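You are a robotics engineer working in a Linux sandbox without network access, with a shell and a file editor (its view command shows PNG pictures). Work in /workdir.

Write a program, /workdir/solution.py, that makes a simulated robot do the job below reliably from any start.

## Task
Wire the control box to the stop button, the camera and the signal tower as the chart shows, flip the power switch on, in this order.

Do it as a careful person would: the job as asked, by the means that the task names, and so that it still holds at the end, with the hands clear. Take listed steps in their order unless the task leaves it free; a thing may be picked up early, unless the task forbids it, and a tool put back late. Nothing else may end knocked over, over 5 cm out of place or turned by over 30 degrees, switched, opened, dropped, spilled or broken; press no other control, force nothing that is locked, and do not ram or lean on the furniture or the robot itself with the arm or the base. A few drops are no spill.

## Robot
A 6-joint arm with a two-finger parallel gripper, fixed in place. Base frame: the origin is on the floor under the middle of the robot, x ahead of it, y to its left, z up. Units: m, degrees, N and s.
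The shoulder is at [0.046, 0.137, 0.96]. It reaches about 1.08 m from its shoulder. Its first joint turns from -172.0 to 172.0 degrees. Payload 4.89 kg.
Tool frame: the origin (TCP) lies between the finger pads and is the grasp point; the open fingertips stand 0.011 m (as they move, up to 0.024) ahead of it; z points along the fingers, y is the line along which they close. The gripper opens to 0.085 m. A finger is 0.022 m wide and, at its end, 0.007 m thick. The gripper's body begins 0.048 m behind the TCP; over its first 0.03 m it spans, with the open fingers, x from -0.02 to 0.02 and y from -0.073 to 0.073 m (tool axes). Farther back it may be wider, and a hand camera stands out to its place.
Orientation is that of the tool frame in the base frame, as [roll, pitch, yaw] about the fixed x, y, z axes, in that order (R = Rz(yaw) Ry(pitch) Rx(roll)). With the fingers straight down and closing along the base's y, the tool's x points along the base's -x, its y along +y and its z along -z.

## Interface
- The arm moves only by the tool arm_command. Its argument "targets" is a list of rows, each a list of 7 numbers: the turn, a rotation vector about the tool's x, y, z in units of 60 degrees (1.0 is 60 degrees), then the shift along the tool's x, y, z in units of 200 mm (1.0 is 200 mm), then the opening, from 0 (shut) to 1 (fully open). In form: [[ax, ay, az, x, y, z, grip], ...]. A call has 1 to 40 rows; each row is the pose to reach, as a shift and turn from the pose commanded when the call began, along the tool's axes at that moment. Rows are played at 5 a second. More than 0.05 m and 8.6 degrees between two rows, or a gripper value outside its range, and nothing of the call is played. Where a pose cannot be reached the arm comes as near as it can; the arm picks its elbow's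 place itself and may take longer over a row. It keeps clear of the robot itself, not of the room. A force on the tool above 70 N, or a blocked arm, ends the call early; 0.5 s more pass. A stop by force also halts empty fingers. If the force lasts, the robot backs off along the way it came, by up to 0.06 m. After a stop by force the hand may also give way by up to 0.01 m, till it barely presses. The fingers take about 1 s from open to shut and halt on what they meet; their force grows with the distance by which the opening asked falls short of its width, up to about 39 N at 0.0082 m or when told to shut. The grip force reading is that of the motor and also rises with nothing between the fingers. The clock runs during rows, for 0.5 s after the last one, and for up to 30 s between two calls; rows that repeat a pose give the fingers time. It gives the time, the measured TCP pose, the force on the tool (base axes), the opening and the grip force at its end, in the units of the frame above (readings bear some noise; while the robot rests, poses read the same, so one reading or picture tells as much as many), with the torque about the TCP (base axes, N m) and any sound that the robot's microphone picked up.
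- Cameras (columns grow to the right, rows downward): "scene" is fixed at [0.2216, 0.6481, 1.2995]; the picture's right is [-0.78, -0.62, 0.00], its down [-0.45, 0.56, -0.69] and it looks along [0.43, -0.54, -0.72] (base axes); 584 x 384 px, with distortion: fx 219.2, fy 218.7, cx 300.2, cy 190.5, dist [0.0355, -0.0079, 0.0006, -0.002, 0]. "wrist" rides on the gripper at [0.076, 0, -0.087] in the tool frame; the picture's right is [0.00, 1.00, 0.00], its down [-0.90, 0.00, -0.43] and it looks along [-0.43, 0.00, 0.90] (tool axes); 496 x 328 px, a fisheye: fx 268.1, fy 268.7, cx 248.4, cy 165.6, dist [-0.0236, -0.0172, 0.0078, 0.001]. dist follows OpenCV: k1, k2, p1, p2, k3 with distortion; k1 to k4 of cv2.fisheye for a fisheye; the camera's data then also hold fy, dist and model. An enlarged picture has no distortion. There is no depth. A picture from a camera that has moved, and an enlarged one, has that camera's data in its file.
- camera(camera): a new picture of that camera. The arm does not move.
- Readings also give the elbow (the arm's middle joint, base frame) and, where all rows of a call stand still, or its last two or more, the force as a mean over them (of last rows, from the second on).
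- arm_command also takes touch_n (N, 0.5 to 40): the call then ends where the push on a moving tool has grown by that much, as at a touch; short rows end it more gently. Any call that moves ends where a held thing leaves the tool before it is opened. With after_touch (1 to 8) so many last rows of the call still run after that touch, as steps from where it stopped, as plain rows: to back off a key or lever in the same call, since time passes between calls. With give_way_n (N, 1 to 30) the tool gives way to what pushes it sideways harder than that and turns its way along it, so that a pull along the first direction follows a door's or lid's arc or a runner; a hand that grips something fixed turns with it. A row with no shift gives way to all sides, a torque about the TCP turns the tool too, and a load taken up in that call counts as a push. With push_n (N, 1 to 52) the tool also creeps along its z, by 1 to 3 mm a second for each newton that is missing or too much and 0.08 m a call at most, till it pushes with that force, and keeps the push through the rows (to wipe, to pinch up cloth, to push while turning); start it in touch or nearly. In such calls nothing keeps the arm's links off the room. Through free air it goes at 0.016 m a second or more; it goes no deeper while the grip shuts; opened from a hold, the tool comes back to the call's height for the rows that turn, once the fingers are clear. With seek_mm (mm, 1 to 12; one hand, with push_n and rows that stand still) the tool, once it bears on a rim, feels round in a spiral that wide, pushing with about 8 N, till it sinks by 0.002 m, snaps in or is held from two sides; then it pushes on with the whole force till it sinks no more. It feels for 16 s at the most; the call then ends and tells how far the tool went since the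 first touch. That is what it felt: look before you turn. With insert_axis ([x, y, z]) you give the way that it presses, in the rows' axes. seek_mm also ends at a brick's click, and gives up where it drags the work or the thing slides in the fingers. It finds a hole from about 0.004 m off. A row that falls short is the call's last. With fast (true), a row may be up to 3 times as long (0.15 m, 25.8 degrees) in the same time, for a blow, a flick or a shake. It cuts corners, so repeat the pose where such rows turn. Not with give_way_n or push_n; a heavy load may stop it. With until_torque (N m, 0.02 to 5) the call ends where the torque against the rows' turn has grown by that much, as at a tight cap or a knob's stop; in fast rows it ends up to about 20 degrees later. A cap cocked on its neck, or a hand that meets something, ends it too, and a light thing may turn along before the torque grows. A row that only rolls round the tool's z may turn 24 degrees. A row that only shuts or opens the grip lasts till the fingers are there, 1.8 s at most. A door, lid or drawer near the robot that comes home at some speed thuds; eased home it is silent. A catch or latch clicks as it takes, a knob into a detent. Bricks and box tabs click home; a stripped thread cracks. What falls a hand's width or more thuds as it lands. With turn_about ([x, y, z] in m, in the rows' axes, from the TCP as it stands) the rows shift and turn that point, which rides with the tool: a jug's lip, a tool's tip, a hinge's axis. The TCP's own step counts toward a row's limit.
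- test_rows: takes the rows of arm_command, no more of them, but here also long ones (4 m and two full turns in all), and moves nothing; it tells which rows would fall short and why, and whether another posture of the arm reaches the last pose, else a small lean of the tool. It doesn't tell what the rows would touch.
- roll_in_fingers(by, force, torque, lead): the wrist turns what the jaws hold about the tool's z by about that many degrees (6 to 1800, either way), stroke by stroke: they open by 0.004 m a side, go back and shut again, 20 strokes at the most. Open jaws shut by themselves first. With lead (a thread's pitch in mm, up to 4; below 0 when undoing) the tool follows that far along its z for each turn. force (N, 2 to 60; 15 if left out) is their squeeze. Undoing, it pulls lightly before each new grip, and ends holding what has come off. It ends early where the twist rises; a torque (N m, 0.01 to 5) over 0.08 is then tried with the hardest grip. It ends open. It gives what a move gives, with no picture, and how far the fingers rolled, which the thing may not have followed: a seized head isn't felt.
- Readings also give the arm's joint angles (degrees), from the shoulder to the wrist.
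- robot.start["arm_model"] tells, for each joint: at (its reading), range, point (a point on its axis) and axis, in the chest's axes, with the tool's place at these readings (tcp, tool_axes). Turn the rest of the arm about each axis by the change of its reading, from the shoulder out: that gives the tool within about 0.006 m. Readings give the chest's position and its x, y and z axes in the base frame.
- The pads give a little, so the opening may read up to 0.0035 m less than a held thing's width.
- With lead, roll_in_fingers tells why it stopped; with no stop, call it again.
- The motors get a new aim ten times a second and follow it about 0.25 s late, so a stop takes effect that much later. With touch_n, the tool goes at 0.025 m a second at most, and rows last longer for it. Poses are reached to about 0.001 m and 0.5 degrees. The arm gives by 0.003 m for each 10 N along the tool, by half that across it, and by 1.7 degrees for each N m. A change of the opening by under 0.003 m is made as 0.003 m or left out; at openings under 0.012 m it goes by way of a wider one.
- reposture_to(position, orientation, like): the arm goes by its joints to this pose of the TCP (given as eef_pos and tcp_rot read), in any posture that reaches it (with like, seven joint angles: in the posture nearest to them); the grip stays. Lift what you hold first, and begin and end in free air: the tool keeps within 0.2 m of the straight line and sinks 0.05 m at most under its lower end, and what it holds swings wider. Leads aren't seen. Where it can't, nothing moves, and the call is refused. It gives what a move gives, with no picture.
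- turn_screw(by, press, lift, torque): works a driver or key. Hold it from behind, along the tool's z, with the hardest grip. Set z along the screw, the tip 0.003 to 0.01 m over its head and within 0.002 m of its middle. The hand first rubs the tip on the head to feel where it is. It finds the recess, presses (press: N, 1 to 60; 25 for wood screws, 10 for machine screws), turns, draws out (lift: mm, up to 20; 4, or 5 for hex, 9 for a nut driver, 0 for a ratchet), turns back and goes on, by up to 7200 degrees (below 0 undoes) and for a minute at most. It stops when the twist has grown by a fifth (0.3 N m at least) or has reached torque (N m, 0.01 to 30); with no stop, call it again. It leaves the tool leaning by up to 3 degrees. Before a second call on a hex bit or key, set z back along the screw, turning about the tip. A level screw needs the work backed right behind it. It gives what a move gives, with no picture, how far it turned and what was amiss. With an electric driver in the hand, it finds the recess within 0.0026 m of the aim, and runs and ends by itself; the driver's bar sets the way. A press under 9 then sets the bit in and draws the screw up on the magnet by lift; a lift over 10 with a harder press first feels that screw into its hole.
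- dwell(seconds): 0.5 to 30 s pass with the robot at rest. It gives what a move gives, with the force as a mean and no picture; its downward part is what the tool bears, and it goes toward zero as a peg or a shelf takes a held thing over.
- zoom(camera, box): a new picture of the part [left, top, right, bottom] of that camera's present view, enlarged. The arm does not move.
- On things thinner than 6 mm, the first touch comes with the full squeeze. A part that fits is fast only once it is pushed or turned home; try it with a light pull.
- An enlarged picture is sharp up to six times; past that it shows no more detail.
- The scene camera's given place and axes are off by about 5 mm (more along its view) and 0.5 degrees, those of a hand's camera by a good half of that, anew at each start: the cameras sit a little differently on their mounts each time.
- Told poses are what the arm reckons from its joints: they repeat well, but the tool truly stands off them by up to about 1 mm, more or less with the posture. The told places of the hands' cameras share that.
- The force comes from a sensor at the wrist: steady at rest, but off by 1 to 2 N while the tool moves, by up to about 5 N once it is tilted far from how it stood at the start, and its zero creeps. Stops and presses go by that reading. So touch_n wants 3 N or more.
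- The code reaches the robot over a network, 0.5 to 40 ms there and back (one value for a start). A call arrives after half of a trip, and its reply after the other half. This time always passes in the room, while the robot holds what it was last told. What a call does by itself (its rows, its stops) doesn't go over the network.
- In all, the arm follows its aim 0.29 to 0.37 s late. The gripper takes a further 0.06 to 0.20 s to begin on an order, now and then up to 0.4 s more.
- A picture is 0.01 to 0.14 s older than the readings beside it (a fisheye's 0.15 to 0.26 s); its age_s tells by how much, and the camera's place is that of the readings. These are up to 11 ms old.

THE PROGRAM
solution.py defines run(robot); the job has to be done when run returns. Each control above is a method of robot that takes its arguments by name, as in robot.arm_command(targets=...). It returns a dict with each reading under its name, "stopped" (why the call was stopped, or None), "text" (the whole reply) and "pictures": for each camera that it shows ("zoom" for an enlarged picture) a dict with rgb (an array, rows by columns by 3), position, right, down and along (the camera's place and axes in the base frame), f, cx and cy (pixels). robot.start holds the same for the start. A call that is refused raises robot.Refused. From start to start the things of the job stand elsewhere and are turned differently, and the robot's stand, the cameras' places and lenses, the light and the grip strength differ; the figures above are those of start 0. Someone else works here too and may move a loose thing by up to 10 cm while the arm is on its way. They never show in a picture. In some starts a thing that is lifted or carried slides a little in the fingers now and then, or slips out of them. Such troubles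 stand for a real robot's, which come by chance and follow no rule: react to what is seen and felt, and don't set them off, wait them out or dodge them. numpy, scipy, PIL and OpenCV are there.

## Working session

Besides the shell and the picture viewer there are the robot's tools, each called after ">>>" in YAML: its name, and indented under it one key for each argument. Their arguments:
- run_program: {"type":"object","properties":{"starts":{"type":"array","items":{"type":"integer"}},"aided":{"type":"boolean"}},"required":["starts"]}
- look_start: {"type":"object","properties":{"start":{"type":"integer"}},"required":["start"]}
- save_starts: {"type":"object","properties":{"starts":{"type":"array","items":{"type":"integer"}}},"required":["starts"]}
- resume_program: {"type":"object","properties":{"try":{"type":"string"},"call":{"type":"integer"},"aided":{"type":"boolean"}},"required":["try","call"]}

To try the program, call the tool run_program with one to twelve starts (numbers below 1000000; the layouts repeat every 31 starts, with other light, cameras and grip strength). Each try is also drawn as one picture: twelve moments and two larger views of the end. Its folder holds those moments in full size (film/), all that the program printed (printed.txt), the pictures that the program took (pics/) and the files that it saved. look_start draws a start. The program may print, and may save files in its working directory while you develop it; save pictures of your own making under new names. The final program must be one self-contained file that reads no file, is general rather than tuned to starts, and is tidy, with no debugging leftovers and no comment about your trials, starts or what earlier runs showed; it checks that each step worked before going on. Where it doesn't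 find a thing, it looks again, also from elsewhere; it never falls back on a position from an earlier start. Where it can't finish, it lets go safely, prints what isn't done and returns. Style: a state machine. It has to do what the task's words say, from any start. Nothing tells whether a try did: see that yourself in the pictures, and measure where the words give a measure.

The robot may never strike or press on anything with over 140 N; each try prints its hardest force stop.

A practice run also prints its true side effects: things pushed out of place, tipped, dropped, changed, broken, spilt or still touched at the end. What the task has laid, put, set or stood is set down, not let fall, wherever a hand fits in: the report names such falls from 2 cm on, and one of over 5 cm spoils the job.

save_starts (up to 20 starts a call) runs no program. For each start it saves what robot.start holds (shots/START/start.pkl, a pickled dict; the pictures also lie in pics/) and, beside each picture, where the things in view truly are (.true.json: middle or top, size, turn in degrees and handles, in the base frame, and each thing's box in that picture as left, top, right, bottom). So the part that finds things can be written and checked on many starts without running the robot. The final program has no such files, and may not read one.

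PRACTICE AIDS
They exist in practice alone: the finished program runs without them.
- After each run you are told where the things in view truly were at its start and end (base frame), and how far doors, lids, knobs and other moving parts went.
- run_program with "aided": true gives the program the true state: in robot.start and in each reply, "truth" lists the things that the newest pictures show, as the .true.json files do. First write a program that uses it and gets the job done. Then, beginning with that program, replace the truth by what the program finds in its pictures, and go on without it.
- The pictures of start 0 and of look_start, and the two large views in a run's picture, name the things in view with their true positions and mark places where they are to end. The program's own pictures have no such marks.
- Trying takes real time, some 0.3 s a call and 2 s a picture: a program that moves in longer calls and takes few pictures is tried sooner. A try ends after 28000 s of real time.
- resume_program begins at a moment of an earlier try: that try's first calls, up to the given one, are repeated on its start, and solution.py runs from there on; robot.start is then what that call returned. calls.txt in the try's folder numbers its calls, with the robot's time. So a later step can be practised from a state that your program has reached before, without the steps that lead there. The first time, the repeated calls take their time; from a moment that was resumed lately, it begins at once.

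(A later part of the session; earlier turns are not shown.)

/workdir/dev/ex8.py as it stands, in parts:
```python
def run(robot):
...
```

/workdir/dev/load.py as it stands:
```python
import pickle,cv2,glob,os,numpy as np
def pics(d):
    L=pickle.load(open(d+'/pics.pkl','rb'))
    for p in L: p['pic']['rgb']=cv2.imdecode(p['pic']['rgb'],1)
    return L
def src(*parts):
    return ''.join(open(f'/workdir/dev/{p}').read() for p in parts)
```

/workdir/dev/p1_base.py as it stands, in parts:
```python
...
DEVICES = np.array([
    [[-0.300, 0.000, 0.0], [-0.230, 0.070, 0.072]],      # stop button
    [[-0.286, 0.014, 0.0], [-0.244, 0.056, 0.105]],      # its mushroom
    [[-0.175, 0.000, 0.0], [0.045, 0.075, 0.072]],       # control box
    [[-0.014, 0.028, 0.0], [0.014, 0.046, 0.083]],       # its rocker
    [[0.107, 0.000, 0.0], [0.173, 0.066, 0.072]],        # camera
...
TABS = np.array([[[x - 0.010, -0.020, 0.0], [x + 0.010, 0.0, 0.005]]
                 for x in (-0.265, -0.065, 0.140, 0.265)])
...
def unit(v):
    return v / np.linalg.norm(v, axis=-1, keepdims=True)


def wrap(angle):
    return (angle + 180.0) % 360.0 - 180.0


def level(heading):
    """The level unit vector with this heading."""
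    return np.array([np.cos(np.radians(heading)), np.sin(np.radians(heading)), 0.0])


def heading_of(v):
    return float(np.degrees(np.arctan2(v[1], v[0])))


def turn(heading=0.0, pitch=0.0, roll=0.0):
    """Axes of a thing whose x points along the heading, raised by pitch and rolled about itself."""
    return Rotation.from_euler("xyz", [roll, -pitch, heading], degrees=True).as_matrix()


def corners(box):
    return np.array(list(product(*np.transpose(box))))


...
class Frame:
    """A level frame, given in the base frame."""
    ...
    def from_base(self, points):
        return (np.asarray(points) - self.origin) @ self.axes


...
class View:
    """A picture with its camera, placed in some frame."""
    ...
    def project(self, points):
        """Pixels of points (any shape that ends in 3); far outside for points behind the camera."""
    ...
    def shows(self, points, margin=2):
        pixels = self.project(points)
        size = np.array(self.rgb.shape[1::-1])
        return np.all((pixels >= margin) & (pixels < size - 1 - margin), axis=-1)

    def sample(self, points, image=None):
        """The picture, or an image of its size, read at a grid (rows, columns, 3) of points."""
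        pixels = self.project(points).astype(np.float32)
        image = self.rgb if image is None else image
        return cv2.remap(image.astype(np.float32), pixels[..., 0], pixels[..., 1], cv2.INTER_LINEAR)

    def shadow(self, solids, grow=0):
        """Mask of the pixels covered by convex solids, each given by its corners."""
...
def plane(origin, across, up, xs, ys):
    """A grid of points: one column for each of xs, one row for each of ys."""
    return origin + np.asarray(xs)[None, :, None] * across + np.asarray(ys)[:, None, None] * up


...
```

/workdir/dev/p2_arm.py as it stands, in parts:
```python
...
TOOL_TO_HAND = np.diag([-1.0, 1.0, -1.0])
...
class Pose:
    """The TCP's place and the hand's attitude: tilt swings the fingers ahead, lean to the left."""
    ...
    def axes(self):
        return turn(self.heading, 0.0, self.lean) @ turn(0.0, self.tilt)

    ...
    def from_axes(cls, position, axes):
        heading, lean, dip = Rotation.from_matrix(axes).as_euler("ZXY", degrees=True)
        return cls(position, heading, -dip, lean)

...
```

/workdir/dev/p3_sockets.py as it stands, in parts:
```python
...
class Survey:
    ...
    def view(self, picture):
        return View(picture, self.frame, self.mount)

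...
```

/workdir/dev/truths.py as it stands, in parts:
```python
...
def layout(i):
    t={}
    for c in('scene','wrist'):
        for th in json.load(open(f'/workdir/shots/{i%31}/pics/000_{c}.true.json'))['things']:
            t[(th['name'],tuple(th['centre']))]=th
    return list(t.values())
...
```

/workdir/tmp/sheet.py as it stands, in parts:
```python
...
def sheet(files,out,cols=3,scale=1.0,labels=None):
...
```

View /workdir/tmp/a.png

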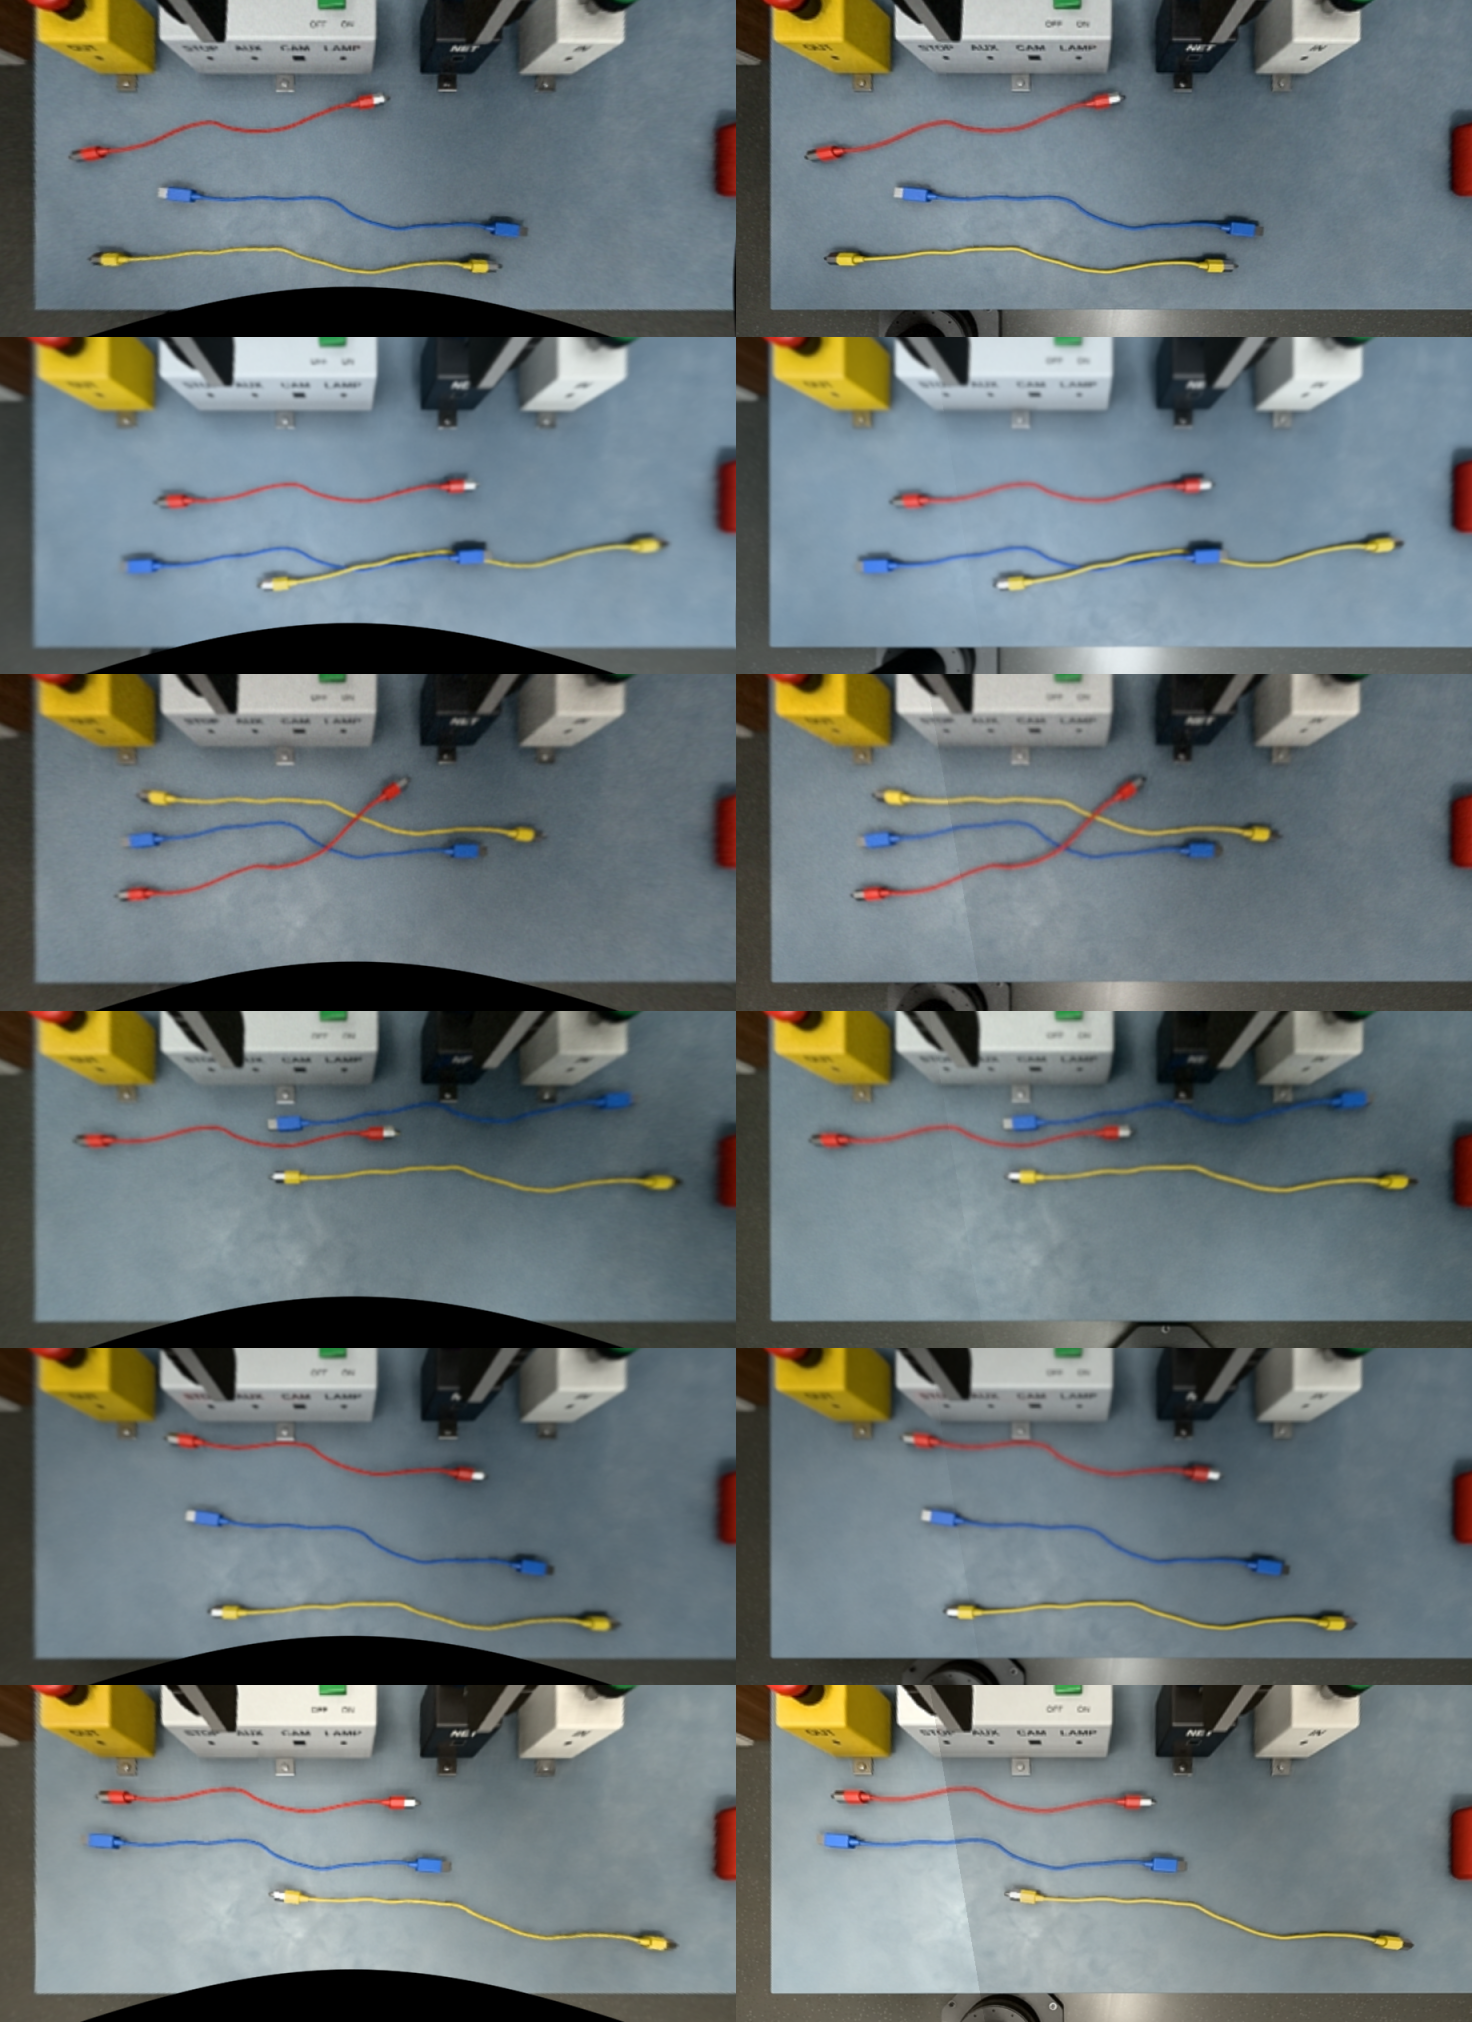

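```bash
cd /workdir
cat > dev/p4_leads.py <<'E'


# ------------------------------------------------------------------------------------ plugs
# A plug's axes: x towards its tip, z up; the origin is where the fingers take it.

TAIL, BODY_REAR, BODY_FRONT = -0.0215, -0.0115, 0.0185
CORD_RADIUS = 0.002


def ring(x, radius, count=12):
    angles = (np.arange(count) + 0.5) * 2 * np.pi / count
    return np.column_stack([np.full(count, x), radius * np.cos(angles), radius * np.sin(angles)])


@dataclass(frozen=True)
class PlugKind:
    width: float
    height: float
    pin: float
    round_pin: bool
    painted: np.ndarray

    @property
    def solids(self):
        """The coloured parts: body, boot and the start of the cord."""
        return [self.painted, np.vstack([ring(BODY_REAR, 0.0042), ring(TAIL, 0.0030)]),
                np.vstack([ring(TAIL, CORD_RADIUS), ring(TAIL - 0.008, CORD_RADIUS)])]


BARREL_PLUG = PlugKind(0.0148, 0.0148, 0.009, True, np.vstack(
    [ring(BODY_REAR, 0.0075, 8), ring(BODY_REAR + 0.0006, 0.008, 8), ring(0.0065, 0.008, 8)]))
FLAT_PLUG = PlugKind(0.016, 0.013, 0.013, False, np.vstack(
    [corners(np.array([[BODY_REAR, -0.008, -0.0065], [BODY_FRONT, 0.008, 0.0065]])
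             + np.outer([1, -1], 1 - axis) * 0.0008) for axis in np.eye(3)]))

LeadKind = namedtuple("LeadKind", "plug cord_length hue saturation")
LEADS = {"red": LeadKind(BARREL_PLUG, 0.310, 2.0, 0.85),
         "blue": LeadKind(FLAT_PLUG, 0.362, 218.0, 0.62),
         "yellow": LeadKind(BARREL_PLUG, 0.420, 44.0, 0.85)}


@dataclass(frozen=True)
class Plug:
    colour: str
    position: np.ndarray
    axes: np.ndarray

    @classmethod
    def lying(cls, colour, place, heading, roll=0.0):
        kind = LEADS[colour].plug
        height = (kind.width if roll else kind.height) / 2
        return cls(colour, np.array([*place[:2], height]), turn(heading, 0.0, roll))

    @classmethod
    def seated(cls, colour, socket):
        return cls(colour, socket - BODY_FRONT * Y, turn(90.0))

    @property
    def kind(self):
        return LEADS[self.colour].plug

    @property
    def heading(self):
        return heading_of(self.axes[:, 0])

    @property
    def pitch(self):
        return float(np.degrees(np.arcsin(self.axes[2, 0])))

    @property
    def tip(self):
        return self.place(X * (BODY_FRONT + self.kind.pin))

    @property
    def box(self):
        """The box, square to the frame, that holds the plug."""
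        half = self.kind.width / 2
        points = self.place(corners([[TAIL, -half, -half], [BODY_FRONT, half, half]]))
        return np.array([points.min(axis=0), points.max(axis=0)])

    def place(self, points):
        return np.asarray(points) @ self.axes.T + self.position

    def nudged(self, change):
        """The plug shifted and turned (rotation vector, degrees) in its own axes."""
        turned = Rotation.from_rotvec(change[3:], degrees=True).as_matrix()
        return Plug(self.colour, self.place(change[:3]), self.axes @ turned)

    def carried(self, before, after):
        """Where the plug is once the hand that holds it has gone from one pose to another."""
        turned = after.axes @ before.axes.T
        return Plug(self.colour, after.position + turned @ (self.position - before.position),
                    turned @ self.axes)


def lead_tints(rgb, neutral):
    """How fully each pixel shows each lead's colour; neutral is the colour of the table top."""
    balanced = cv2.GaussianBlur(rgb.astype(np.float32), (0, 0), 0.6) * np.float32(neutral.mean() / neutral)
    hue = cv2.cvtColor(balanced, cv2.COLOR_RGB2HSV)[..., 0]
    saturation = np.ptp(balanced, axis=2) / (balanced.max(axis=2) + 10.0)
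    return {colour: saturation / lead.saturation * (abs(wrap(hue - lead.hue)) < 21.0)
            for colour, lead in LEADS.items()}


def beyond_outline(pixels, solid_pixels):
    """How far pixels lie outside the convex hull of others; below zero inside it."""
    hull = cv2.convexHull(np.float32(solid_pixels), returnPoints=False).ravel()
    edges = solid_pixels[np.roll(hull, -1)] - solid_pixels[hull]
    normals = unit(edges[:, ::-1] * [1, -1] + 1e-12)
    return (pixels @ normals.T - np.sum(solid_pixels[hull] * normals, axis=1)).max(axis=1)


PlugFit = namedtuple("PlugFit", "plug overlap")


def fit_plug(view, tints, guess, spread):
    """Fits a plug's outline to its colour in a picture, within about spread of a guess."""
    mask = ndimage.binary_opening(tints[guess.colour] > 0.55, iterations=2)
    foreign = ndimage.binary_dilation(
        sum(tint > 0.55 for colour, tint in tints.items() if colour != guess.colour) > 0, iterations=3)
    edge = ndimage.binary_erosion(mask, border_value=1) ^ mask
    if (edge & ~foreign).sum() > 0.5 * edge.sum():
        edge &= ~foreign
    pixels = np.argwhere(edge)[::2, ::-1].astype(float)
    grain = np.linalg.norm(guess.position - view.position) / view.focal[0]
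    solids = guess.kind.solids

    def gaps(change, among):
        plug = guess.nudged(change * spread)
        return grain * (0.5 + np.array([beyond_outline(among, view.project(plug.place(solid)))
                                        for solid in solids]))

    change = np.zeros(6)
    for reach, tolerance in ((0.010, 0.003), (0.004, 0.001), (0.0015, 0.0003)):
        each = gaps(change, pixels)
        near = pixels[(each[:2].min(axis=0) < np.minimum(reach, each[2] + 0.001))]
        if len(near) < 20:
            return PlugFit(guess, 0.0)
        weight = np.sqrt(40.0 / len(near)) / tolerance

        def misses(state):
            gap = gaps(state, near).min(axis=0)
            return np.hstack([weight * tolerance * np.arctan(gap / tolerance), state])

        change = least_squares(misses, change, method="lm", diff_step=None, max_nfev=140).x
    plug = guess.nudged(change * spread)
    outline = view.shadow([plug.place(solid) for solid in solids])
    around = ndimage.binary_dilation(view.shadow([plug.place(solids[0])]), iterations=int(0.003 / grain))
    judged = (around | outline) & ~(foreign & ~mask & ~ndimage.binary_erosion(foreign, iterations=3))
    return PlugFit(plug, (mask & outline & judged).sum() / max(1, ((mask | outline) & judged).sum()))


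# ---------------------------------------------------------------------------- the table top

TABLE = np.array([[-0.372, -0.294], [0.462, 0.080]])
MAP_GRAIN = 0.002
MAP_POINTS = plane(Z * 0.005, X, Y, *(np.arange(low, high, MAP_GRAIN) for low, high in TABLE.T))


def plug_pattern(kind, heading):
    """Weights that answer to a plug's coloured body, with a cord behind it and none ahead."""
    cells = np.arange(-24, 25) * MAP_GRAIN
    along, across, _ = np.moveaxis(plane(0.0, X, Y, cells, cells) @ turn(heading), -1, 0)
    front, across = kind.painted[:, 0].max(), abs(across)
    body = (along > BODY_REAR) & (along < front)
    parts = [(1.0, body & (across < 0.007)),
             (0.5, (along > TAIL - 0.008) & (along < BODY_REAR - 0.002) & (across < 0.0022)),
             (-0.5, body & (across > 0.012) & (across < 0.017)),
             (-0.5, (along > front + 0.007) & (along < front + 0.019) & (across < 0.005))]
    return np.float32(sum(weight * part / part.sum() for weight, part in parts))


class TableMap:
    """What an overview shows of the leads: their loose plugs, and where their cords run."""

    def __init__(self, view, neutral):
        self.view = view
        self.tints = lead_tints(view.rgb, neutral)
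        hidden = view.shadow([corners(box) for box in np.vstack([DEVICES, TABS[:1]])], grow=1)
        seen = view.shows(MAP_POINTS) & (view.sample(MAP_POINTS, hidden) < 0.5)
        self.paint = {colour: np.clip((view.sample(MAP_POINTS, tint) - 0.25) / 0.45, 0.0, 1.0) * seen
                      for colour, tint in self.tints.items()}
        self.plugs = {colour: self.find_plugs(colour) for colour in LEADS}

    @staticmethod
    def read(layer, points):
        cells = (np.asarray(points)[..., :2] - TABLE[0]) / MAP_GRAIN
        return ndimage.map_coordinates(layer, [cells[..., 1], cells[..., 0]], order=1, mode="nearest")

    def find_plugs(self, colour):
        headings = np.arange(0.0, 360.0, 7.5)
        scores = np.array([cv2.filter2D(np.float32(self.paint[colour]), -1,
                                        plug_pattern(LEADS[colour].plug, heading),
                                        borderType=cv2.BORDER_CONSTANT) for heading in headings])
        best, plugs = scores.max(axis=0), []
        while len(plugs) < 2 and best.max() > 0.95:
            cell = np.unravel_index(np.argmax(best), best.shape)
            plugs.append(Plug.lying(colour, MAP_POINTS[cell], headings[np.argmax(scores[:, *cell])]))
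            self.dbg = getattr(self, "dbg", []) + [round(float(best.max()), 2)]
            best[np.linalg.norm(MAP_POINTS - MAP_POINTS[cell], axis=2) < 0.03] = 0.0
        self.dbg = getattr(self, "dbg", []) + [("next", round(float(best.max()), 2))]
        return sorted(plugs, key=lambda plug: plug.position[0])

    def cord_from(self, plug, step=0.005):
        """Points along the cord, from the plug's tail on, as far as it can be followed."""
        points, heading, lost = [plug.place(TAIL * X)], plug.heading + 180.0, 0
        bends = np.arange(-36.0, 37.0, 3.0)
        while len(points) * step < LEADS[plug.colour].cord_length and lost * step < 0.04:
            ways = np.array([level(heading + bend) for bend in bends])
            ahead = points[-1] + ways[:, None] * np.linspace(0.003, 0.014 + lost * step, 8)[:, None]
            scores = self.read(self.paint[plug.colour], ahead).mean(axis=1) - 0.1 * (bends / 36.0) ** 2
            heading += bends[np.argmax(scores)]
            points.append(points[-1] + step * level(heading))
            lost = 0 if self.read(self.paint[plug.colour], points[-1:])[0] > 0.2 else lost + 1
        return np.array(points[:len(points) - lost]) * [1, 1, 0] + CORD_RADIUS * Z

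    def points_of(self, colours):
        """The places on the table that leads of these colours cover."""
        return MAP_POINTS[sum(self.paint[colour] for colour in colours) > 0.4]
E
cat > tmp/t_map.py <<'E'
import sys,time;sys.path[:0]=['/workdir/dev','/workdir/tmp']
from load import *;from sheet import sheet;from truths import *
exec(src('p1_base.py','p2_arm.py','p3_sockets.py','p4_leads.py'))
def draw(M):
    g=plane(Z*0.005,X,Y,np.arange(-0.42,0.5,0.001),np.arange(0.05,-0.33,-0.001))
    im=np.ascontiguousarray(M.view.sample(g).astype(np.uint8)[...,::-1])
    px=lambda p:(int((p[0]+0.42)*1000),int((0.05-p[1])*1000))
    for c,L in M.plugs.items():
        for p in L:
            for q in M.cord_from(p): cv2.circle(im,px(q),1,(0,0,0),-1)
            cv2.arrowedLine(im,px(p.position),px(p.place(X*0.04)),(0,255,0),1)
    return im
if __name__=='__main__':
  ims=[]
  for d in sorted(glob.glob('/workdir/runs/01[12]_*')):
    o,yaw,m=pickle.load(open(d+'/sv.pkl','rb'));P=pics(d);F=Frame(o,yaw)
    v=View(P[-3 if '012' in d else -2]['pic'],F,m)
    neutral=np.median(v.sample(MAP_POINTS[:140]).reshape(-1,3),0)
    t=time.time();M=TableMap(v,neutral);t=time.time()-t
    ims.append(draw(M));err=[]
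    for th in layout(int(d.split('start')[1])):
        if th['name'].endswith('plug'):
            c=th['name'].split()[0];h=th['yaw']+90-yaw;p=F.from_base(th['centre'])-level(h)*(0.005 if c=='blue' else 0.003)
            q=min(M.plugs[c],key=lambda q:np.linalg.norm(q.position-p));err.append((int(np.linalg.norm((q.position-p)[:2])*1e3),int(wrap(q.heading-h))))
    print(d[-10:],round(t,2),M.dbg,err,[len(M.cord_from(p))*5 for L in M.plugs.values() for p in L])
  sheet(ims,'/workdir/tmp/a.png',2,0.8)
E
python3 tmp/t_map.py; python3 --version
```

```text
11_start14 0.48 [1.5, 1.49, ('next', 1.08), 1.5, 1.48, ('next', 1.06), 1.48, 1.46, ('next', 1.15)] [(8, -5), (3, 2), (4, -4), (3, 3), (4, 1), (7, 1)] [310, 310, 365, 365, 420, 420]
11_start25 0.47 [1.49, 1.48, ('next', 1.2), 1.48, 1.45, ('next', 1.19), 1.48, 1.44, ('next', 1.3)] [(7, -1), (0, -1), (3, -4), (10, -4), (2, -2), (15, -2)] [130, 120, 365, 365, 420, 420]
011_start4 0.46 [1.5, 1.12, ('next', 1.06), 1.5, 1.5, ('next', 1.01), 1.47, 1.46, ('next', 1.26)] [(7, -5), (14, 7), (7, -2), (2, 2), (0, -2), (9, -2)] [310, 310, 365, 365, 420, 420]
011_start5 0.46 [1.5, 1.5, ('next', 1.06), 1.49, 1.03, ('next', 0.93), 1.49, 1.07, ('next', 0.99)] [(5, 0), (0, -2), (371, -7), (5, 3), (6, 0), (435, -25)] [95, 195, 40, 335, 420, 25]
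011_start6 0.49 [1.48, 1.47, ('next', 1.05), 1.5, 1.46, ('next', 0.99), 1.47, 1.29, ('next', 1.15)] [(9, -2), (1, -2), (2, 0), (5, 0), (2, 4), (7, 4)] [310, 310, 365, 365, 420, 420]
011_start8 0.48 [1.46, 1.44, ('next', 1.02), 1.5, 1.42, ('next', 1.0), 1.49, 1.23, ('next', 1.06)] [(7, 1), (4, 1), (3, -5), (5, 1), (3, 1), (5, -5)] [310, 310, 365, 365, 420, 420]
12_start11 0.48 [1.49, 1.48, ('next', 1.08), 1.5, 1.5, ('next', 0.96), 1.5, 1.49, ('next', 1.13)] [(8, -3), (2, -3), (1, -1), (1, -1), (8, 8), (1, -6)] [310, 310, 365, 365, 420, 420]
12_start13 0.47 [1.47, 1.45, ('next', 0.96), 1.48, 1.44, ('next', 0.98), 1.42, 1.34, ('next', 1.07)] [(4, 4), (2, 4), (4, 5), (3, 3), (1, 1), (8, 1)] [310, 310, 365, 365, 205, 190]
12_start19 0.47 [1.48, 1.48, ('next', 0.97), 1.5, 1.5, ('next', 1.01), 1.5, 1.46, ('next', 1.07)] [(4, 2), (2, -4), (2, 0), (3, 0), (5, -1), (5, -1)] [310, 310, 365, 365, 420, 420]
12_start24 0.45 [1.47, 1.46, ('next', 1.07), 1.47, 1.47, ('next', 1.26), 1.48, 1.46, ('next', 1.3)] [(2, -8), (1, -3), (5, -3), (1, 1), (12, -6)] [310, 310, 365, 365, 420, 420]
012_start3 0.47 [1.49, 1.48, ('next', 0.97), 1.49, 1.48, ('next', 1.05), 1.48, 1.46, ('next', 1.2)] [(4, 0), (1, 0), (0, 1), (2, 1), (1, 1), (7, -5)] [310, 310, 365, 365, 420, 420]
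012_start7 0.47 [1.49, 1.46, ('next', 1.01), 1.5, 1.49, ('next', 0.91), 1.43, 1.15, ('next', 1.15)] [(8, -6), (0, -6), (5, -3), (2, -3), (1, 0), (6, 0)] [310, 310, 365, 365, 420, 420]
Python 3.13.15
```

View /workdir/tmp/a.png

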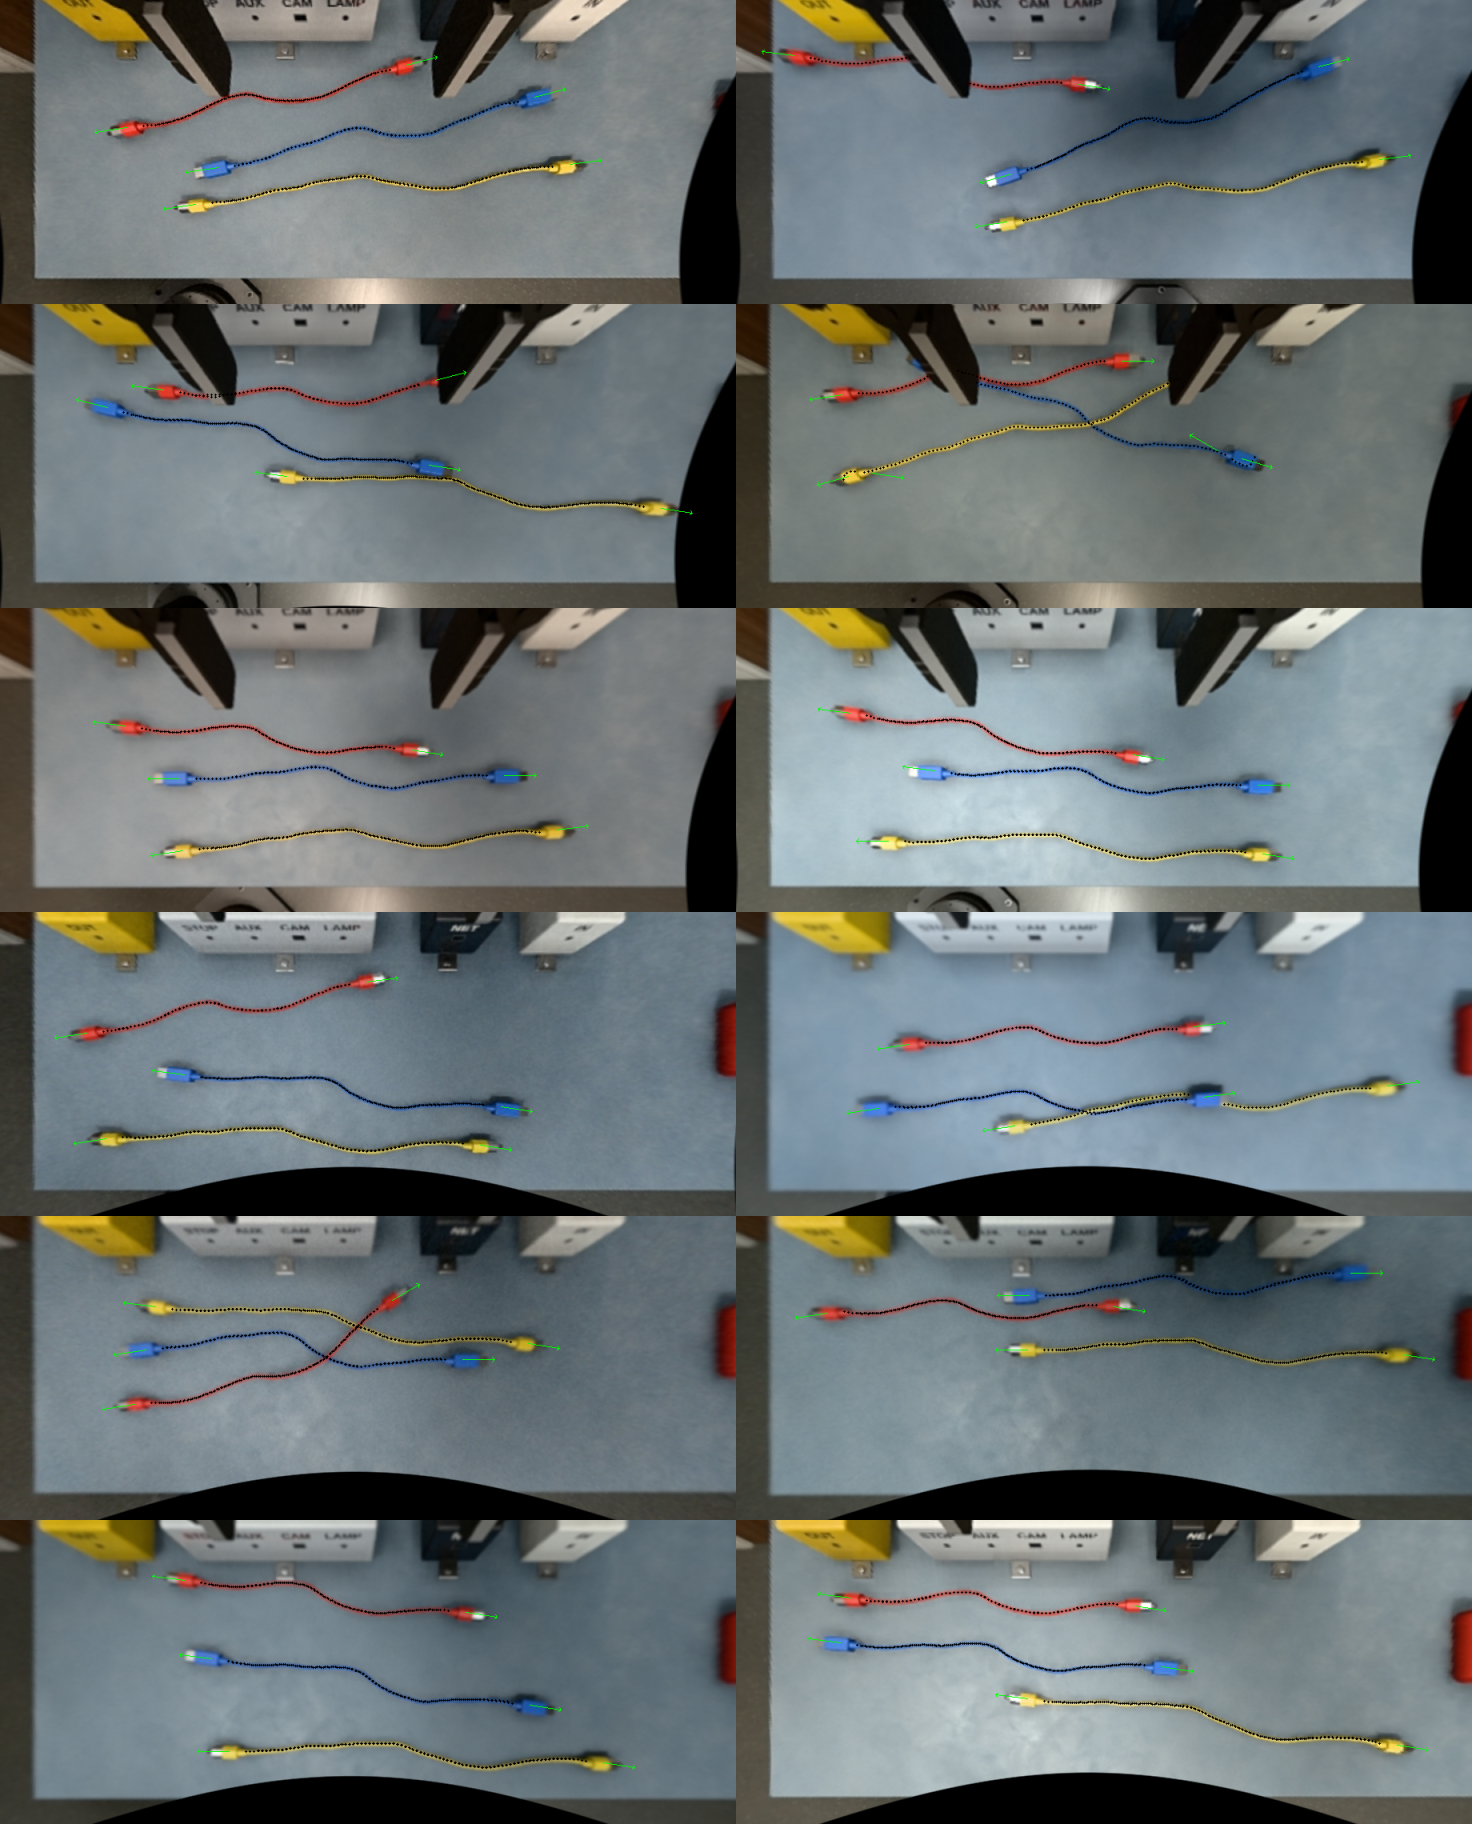

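```bash
cd /workdir && python3 - <<'E'
import re
s=open('dev/p4_leads.py').read()
s=s.replace("return {colour: saturation / lead.saturation * (abs(wrap(hue - lead.hue)) < 21.0)","return {colour: (saturation / lead.saturation) ** 1.5 * (abs(wrap(hue - lead.hue)) < 21.0)")
s=s.replace("np.clip((view.sample(MAP_POINTS, tint) - 0.25) / 0.45, 0.0, 1.0)","np.clip((view.sample(MAP_POINTS, tint) - 0.15) / 0.65, 0.0, 1.0)")
s=s.replace("> 0.55","> 0.5")
open('dev/p4_leads.py','w').write(s)
E
python3 tmp/t_map.py
cat > tmp/t_fit.py <<'E'
import sys,time;sys.path[:0]=['/workdir/dev','/workdir/tmp']
from load import *;from sheet import sheet;from truths import *
exec(src('p1_base.py','p2_arm.py','p3_sockets.py','p4_leads.py'))
def overlay(v,T,plug):
    im=v.rgb[...,::-1].copy()
    m=T[plug.colour]>0.5
    im[m^ndimage.binary_erosion(m)]=(255,255,255)
    for s in plug.kind.solids:
        cv2.polylines(im,[cv2.convexHull(np.int32(v.project(plug.place(s))*16))],True,(0,255,0),1,cv2.LINE_AA,4)
    return im
if __name__=='__main__':
  ims=[];neutral=np.array([112,128,140.])
  for f,c in (('005_start0/rtop','red'),('005_start0/btop','blue'),('005_start0/ytop','yellow'),('005_start0/rside','red'),('005_start0/bside','blue'),('005_start0/yside','yellow'),('010_start0/frontzr','red'),('010_start0/frontzb','blue'),('008_start0/frontzr','red')):
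    a=pickle.load(open(f'runs/{f}.pkl','rb'));v=View(a['pic']);T=lead_tints(v.rgb,neutral)
    th=min([t for t in (a['truth'] or layout(0)) if t['name']==c+' plug'],key=lambda t:np.linalg.norm(t['centre']-a['tcp']))
    h=th['yaw']+90;tp=np.array(th['centre'])-level(h)*(0.005 if c=='blue' else 0.003)
    if 'front' in f:
        hand=Pose.from_axes(a['tcp'],a['R']@TOOL_TO_HAND)
        g=Plug(c,hand.place(-Z*0.0205),turn(hand.heading));sp=np.array([0.003,0.001,0.002,5,10,3])
    else:
        g=Plug(c,tp+[0.004,-0.003,0],turn(h+8));sp=np.array([0.01,0.01,0.002,10,5,15])
    t=time.time();r=fit_plug(v,T,g,sp);t=time.time()-t
    print(f,round(t,2),round(r.overlap,3),np.round((r.plug.position-tp)@r.plug.axes*1e3,1),np.round((r.plug.position-g.position)@r.plug.axes*1e3,1),round(wrap(r.plug.heading-h),1),round(r.plug.pitch,1),th['tilt'],np.round(r.plug.axes[2,1]*57,1))
    ims.append(overlay(v,T,r.plug))
  sheet(ims,'/workdir/tmp/a.png',3,0.9)
E
python3 tmp/t_fit.py
```

```text
11_start14 0.47 [1.42, 1.39, ('next', 0.89), 1.5, 1.44, ('next', 0.99), 1.3, 1.2, ('next', 0.93)] [(6, -5), (0, -5), (2, 3), (3, 3), (4, 1), (5, 1)] [310, 310, 365, 365, 420, 420]
11_start25 0.45 [1.43, 1.32, ('next', 1.09), 1.48, 1.29, ('next', 1.11), 1.42, 1.19, ('next', 1.13)] [(7, -1), (0, -1), (3, -4), (7, 3), (2, -2), (13, -2)] [125, 120, 365, 365, 420, 420]
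011_start4 0.44 [1.43, ('next', 0.89), 1.5, 1.49, ('next', 0.91), 1.25, 1.13, ('next', 1.08)] [(7, -5), (354, 165), (5, -2), (2, 2), (2, -2), (9, -2)] [310, 365, 365, 420, 420]
011_start5 0.44 [1.46, 1.43, ('next', 0.96), 1.48, 0.95, ('next', 0.84), 1.29, ('next', 0.8)] [(5, 0), (2, 4), (371, -7), (5, 3), (4, 0), (463, 177)] [95, 310, 40, 335, 410]
011_start6 0.45 [1.31, 1.25, ('next', 0.81), 1.48, 1.33, ('next', 0.91), 1.33, ('next', 0.95)] [(7, -2), (1, -2), (2, 0), (5, 0), (464, 169), (4, -10)] [310, 310, 365, 365, 420]
011_start8 0.45 [1.2, 1.2, ('next', 0.75), 1.48, 1.04, ('next', 0.91), 1.26, ('next', 0.84)] [(6, 1), (3, 1), (3, -5), (5, 1), (463, 174), (3, -5)] [310, 310, 365, 365, 420]
12_start11 0.45 [1.41, 1.29, ('next', 0.87), 1.5, 1.41, ('next', 0.9), 1.42, 1.38, ('next', 0.93)] [(6, -3), (2, -3), (2, -1), (1, -1), (6, 8), (1, -6)] [310, 310, 365, 365, 420, 420]
12_start13 0.44 [1.26, 1.14, ('next', 0.78), 1.41, 1.38, ('next', 0.81), 1.1, ('next', 0.92)] [(4, 4), (2, 4), (2, 5), (3, 3), (468, -178), (8, 1)] [310, 310, 235, 80, 190]
12_start19 0.45 [1.34, 1.29, ('next', 0.79), 1.48, 1.44, ('next', 0.91), 1.4, 1.21, ('next', 0.84)] [(4, 2), (4, -4), (2, 0), (3, 0), (5, -1), (4, -1)] [310, 310, 365, 365, 420, 420]
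12_start24 0.44 [1.32, 1.31, ('next', 0.89), 1.49, 1.41, ('next', 1.18), 1.42, 1.22, ('next', 1.16)] [(1, 0), (2, 3), (5, -3), (1, 1), (12, -6)] [310, 310, 365, 365, 420, 420]
012_start3 0.45 [1.35, 1.32, ('next', 0.81), 1.49, 1.35, ('next', 0.99), 1.43, 1.14, ('next', 1.06)] [(4, 0), (1, 0), (0, 1), (4, 1), (1, 1), (7, -5)] [310, 310, 365, 365, 420, 420]
012_start7 0.45 [1.29, 1.15, ('next', 0.82), 1.45, 1.43, ('next', 0.8), 1.19, ('next', 0.95)] [(8, -6), (0, -6), (5, -3), (2, -3), (465, 171), (6, -8)] [310, 310, 365, 365, 420]
005_start0/rtop 0.09 0.979 [-0.5 -2.5  0.9] [ 3.7 -5.2  0.8] -0.1 0.8 90 0.0
005_start0/btop 0.14 0.896 [-3.7 -2.4 -1.6] [-0.1 -5.9 -1.6] -0.3 -0.1 90 -0.6
005_start0/ytop 0.07 0.974 [-1.5 -2.4  1.8] [ 2.4 -5.6  1.7] -0.7 0.7 90 -1.1
005_start0/rside 0.07 0.952 [-1.4 -2.9  2.6] [ 2.8 -5.7  2.8] 1.7 0.7 90 4.6
005_start0/bside 0.1 0.957 [-2.7 -2.9  2. ] [ 1.  -6.2  2.2] -3.3 -1.7 90 1.9
005_start0/yside 0.07 0.939 [-2.2 -3.3  1.9] [ 1.7 -6.4  2.1] -1.9 -1.0 90 2.6
010_start0/frontzr 0.1 0.9 [ 5.1 -0.6  0.4] [ 4.  -0.7 -0.2] 3.1 3.9 90 1.3
010_start0/frontzb 0.1 0.892 [ 2.  -2.5  1.9] [ 1.1 -1.5  0.5] -2.8 -3.5 90 -0.5
008_start0/frontzr 0.1 0.808 [-5.5 -0.6  5.7] [ 7.2 -1.   5.6] 4.4 -2.6 90 -3.8
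```

View /workdir/tmp/a.png

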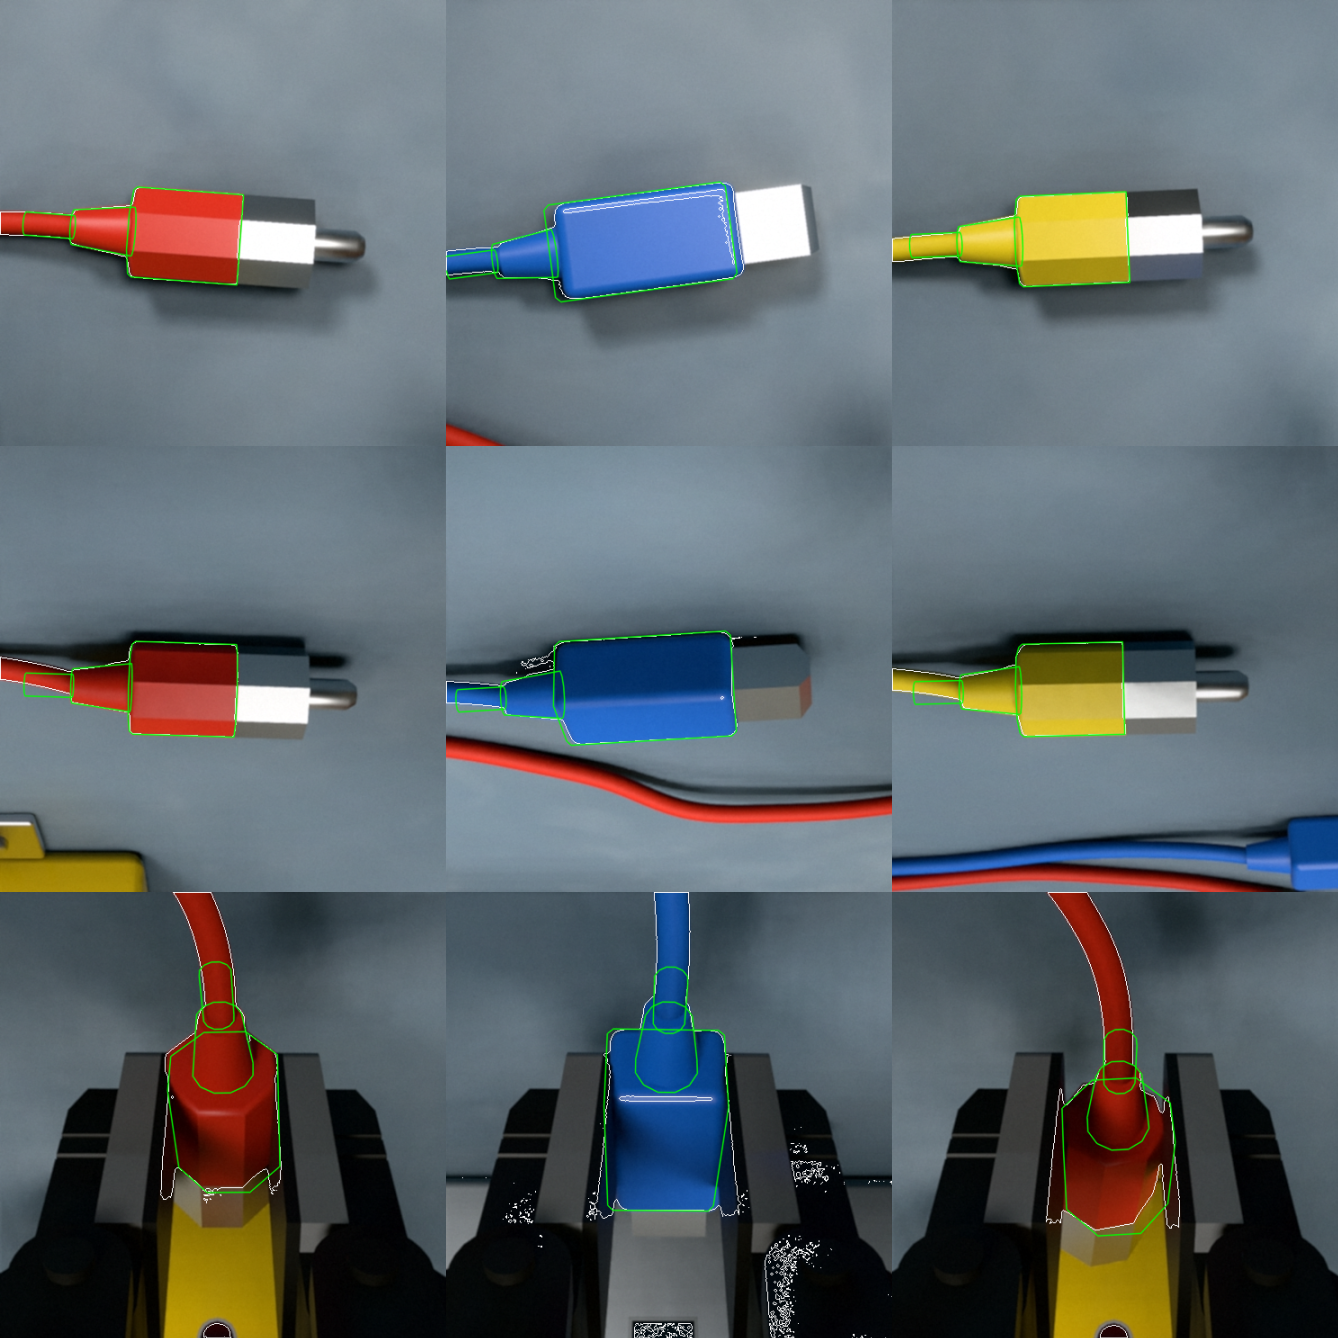

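```bash
cd /workdir && cat > tmp/t2.py <<'E'
import sys,time;sys.path[:0]=['/workdir/dev','/workdir/tmp']
from load import *;from sheet import sheet;from truths import *
exec(src('p1_base.py','p2_arm.py','p3_sockets.py','p4_leads.py'))
ims=[]
for d in sorted(glob.glob('/workdir/runs/012_*')):
    o,yaw,m=pickle.load(open(d+'/sv.pkl','rb'));P=pics(d);F=Frame(o,yaw)
    v=View(P[-3]['pic'],F,m)
    neutral=np.median(v.sample(MAP_POINTS[:140]).reshape(-1,3),0)
    M=TableMap(v,neutral)
    ims.append((np.dstack([M.paint[c] for c in('blue','yellow','red')])[::-1]*255).astype(np.uint8))
    im=v.sample(MAP_POINTS)/neutral
    local=ndimage.median_filter(im.mean(2)[::3,::3],9);local=cv2.resize(local,im.shape[1::-1])
    r,g,b=np.moveaxis(im/local[...,None],-1,0)
    lin=np.dstack([(b-(r+g)/2)/0.8,(np.minimum(r,g)-b)/1.2,(r-np.maximum(g,b)-1.0*np.maximum(g-b,0))/1.5])
    ims.append((np.clip(lin,0,1)[::-1]*255).astype(np.uint8))
    out=[]
    for th in layout(int(d.split('start')[1])):
        if th['name'].endswith('plug'):
            c=th['name'].split()[0];h=th['yaw']+90-yaw;p=F.from_base(th['centre'])-level(h)*0.005
            out.append((c[0],[round(float(TableMap.read(l,p[None])[0]),2) for l in (r,g,b)]))
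    print(d[-8:],neutral,out)
sheet(ims,'/workdir/tmp/a.png',2,1.8)
E
python3 tmp/t2.py
```

```text
_start11 [111.5625  126.71875 136.94434] [('r', [1.94, 0.56, 0.45]), ('r', [2.48, 0.95, 0.8]), ('b', [0.68, 0.94, 1.48]), ('b', [0.36, 0.9, 1.62]), ('y', [1.88, 1.47, 0.37]), ('y', [1.95, 1.55, 0.43])]
_start13 [129.14355 151.89844 169.     ] [('r', [1.85, 0.62, 0.51]), ('r', [2.12, 0.91, 0.79]), ('b', [0.63, 0.94, 1.5]), ('b', [0.64, 0.96, 1.55]), ('y', [1.6, 1.27, 0.64]), ('y', [1.57, 1.23, 0.38])]
_start19 [110.30957 121.625   128.79688] [('r', [1.89, 0.63, 0.53]), ('r', [2.16, 0.43, 0.25]), ('b', [0.6, 0.94, 1.54]), ('b', [0.38, 0.97, 1.75]), ('y', [1.98, 1.57, 0.5]), ('y', [2.48, 1.95, 0.41])]
_start24 [108.3125 123.     128.9375] [('r', [2.43, 0.82, 0.64]), ('b', [0.61, 1.01, 1.7]), ('b', [0.31, 0.98, 1.79]), ('y', [2.03, 1.61, 0.62]), ('y', [2.14, 1.66, 0.17])]
2_start3 [105.25195 119.      127.05078] [('r', [2.38, 0.81, 0.65]), ('r', [2.6, 1.02, 0.87]), ('b', [0.7, 0.96, 1.52]), ('b', [0.34, 0.94, 1.73]), ('y', [1.87, 1.5, 0.66]), ('y', [1.86, 1.46, 0.29])]
2_start7 [141.67773 152.60938 155.73535] [('r', [1.84, 0.67, 0.57]), ('r', [2.06, 0.9, 0.8]), ('b', [0.63, 0.94, 1.52]), ('b', [0.53, 0.93, 1.59]), ('y', [1.5, 1.27, 0.83]), ('y', [1.92, 1.55, 0.61])]/workdir/tmp/t2.py:13: RuntimeWarning: invalid value encountered in divide
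  r,g,b=np.moveaxis(im/local[...,None],-1,0)
/workdir/tmp/t2.py:15: RuntimeWarning: invalid value encountered in cast
  ims.append((np.clip(lin,0,1)[::-1]*255).astype(np.uint8))
```

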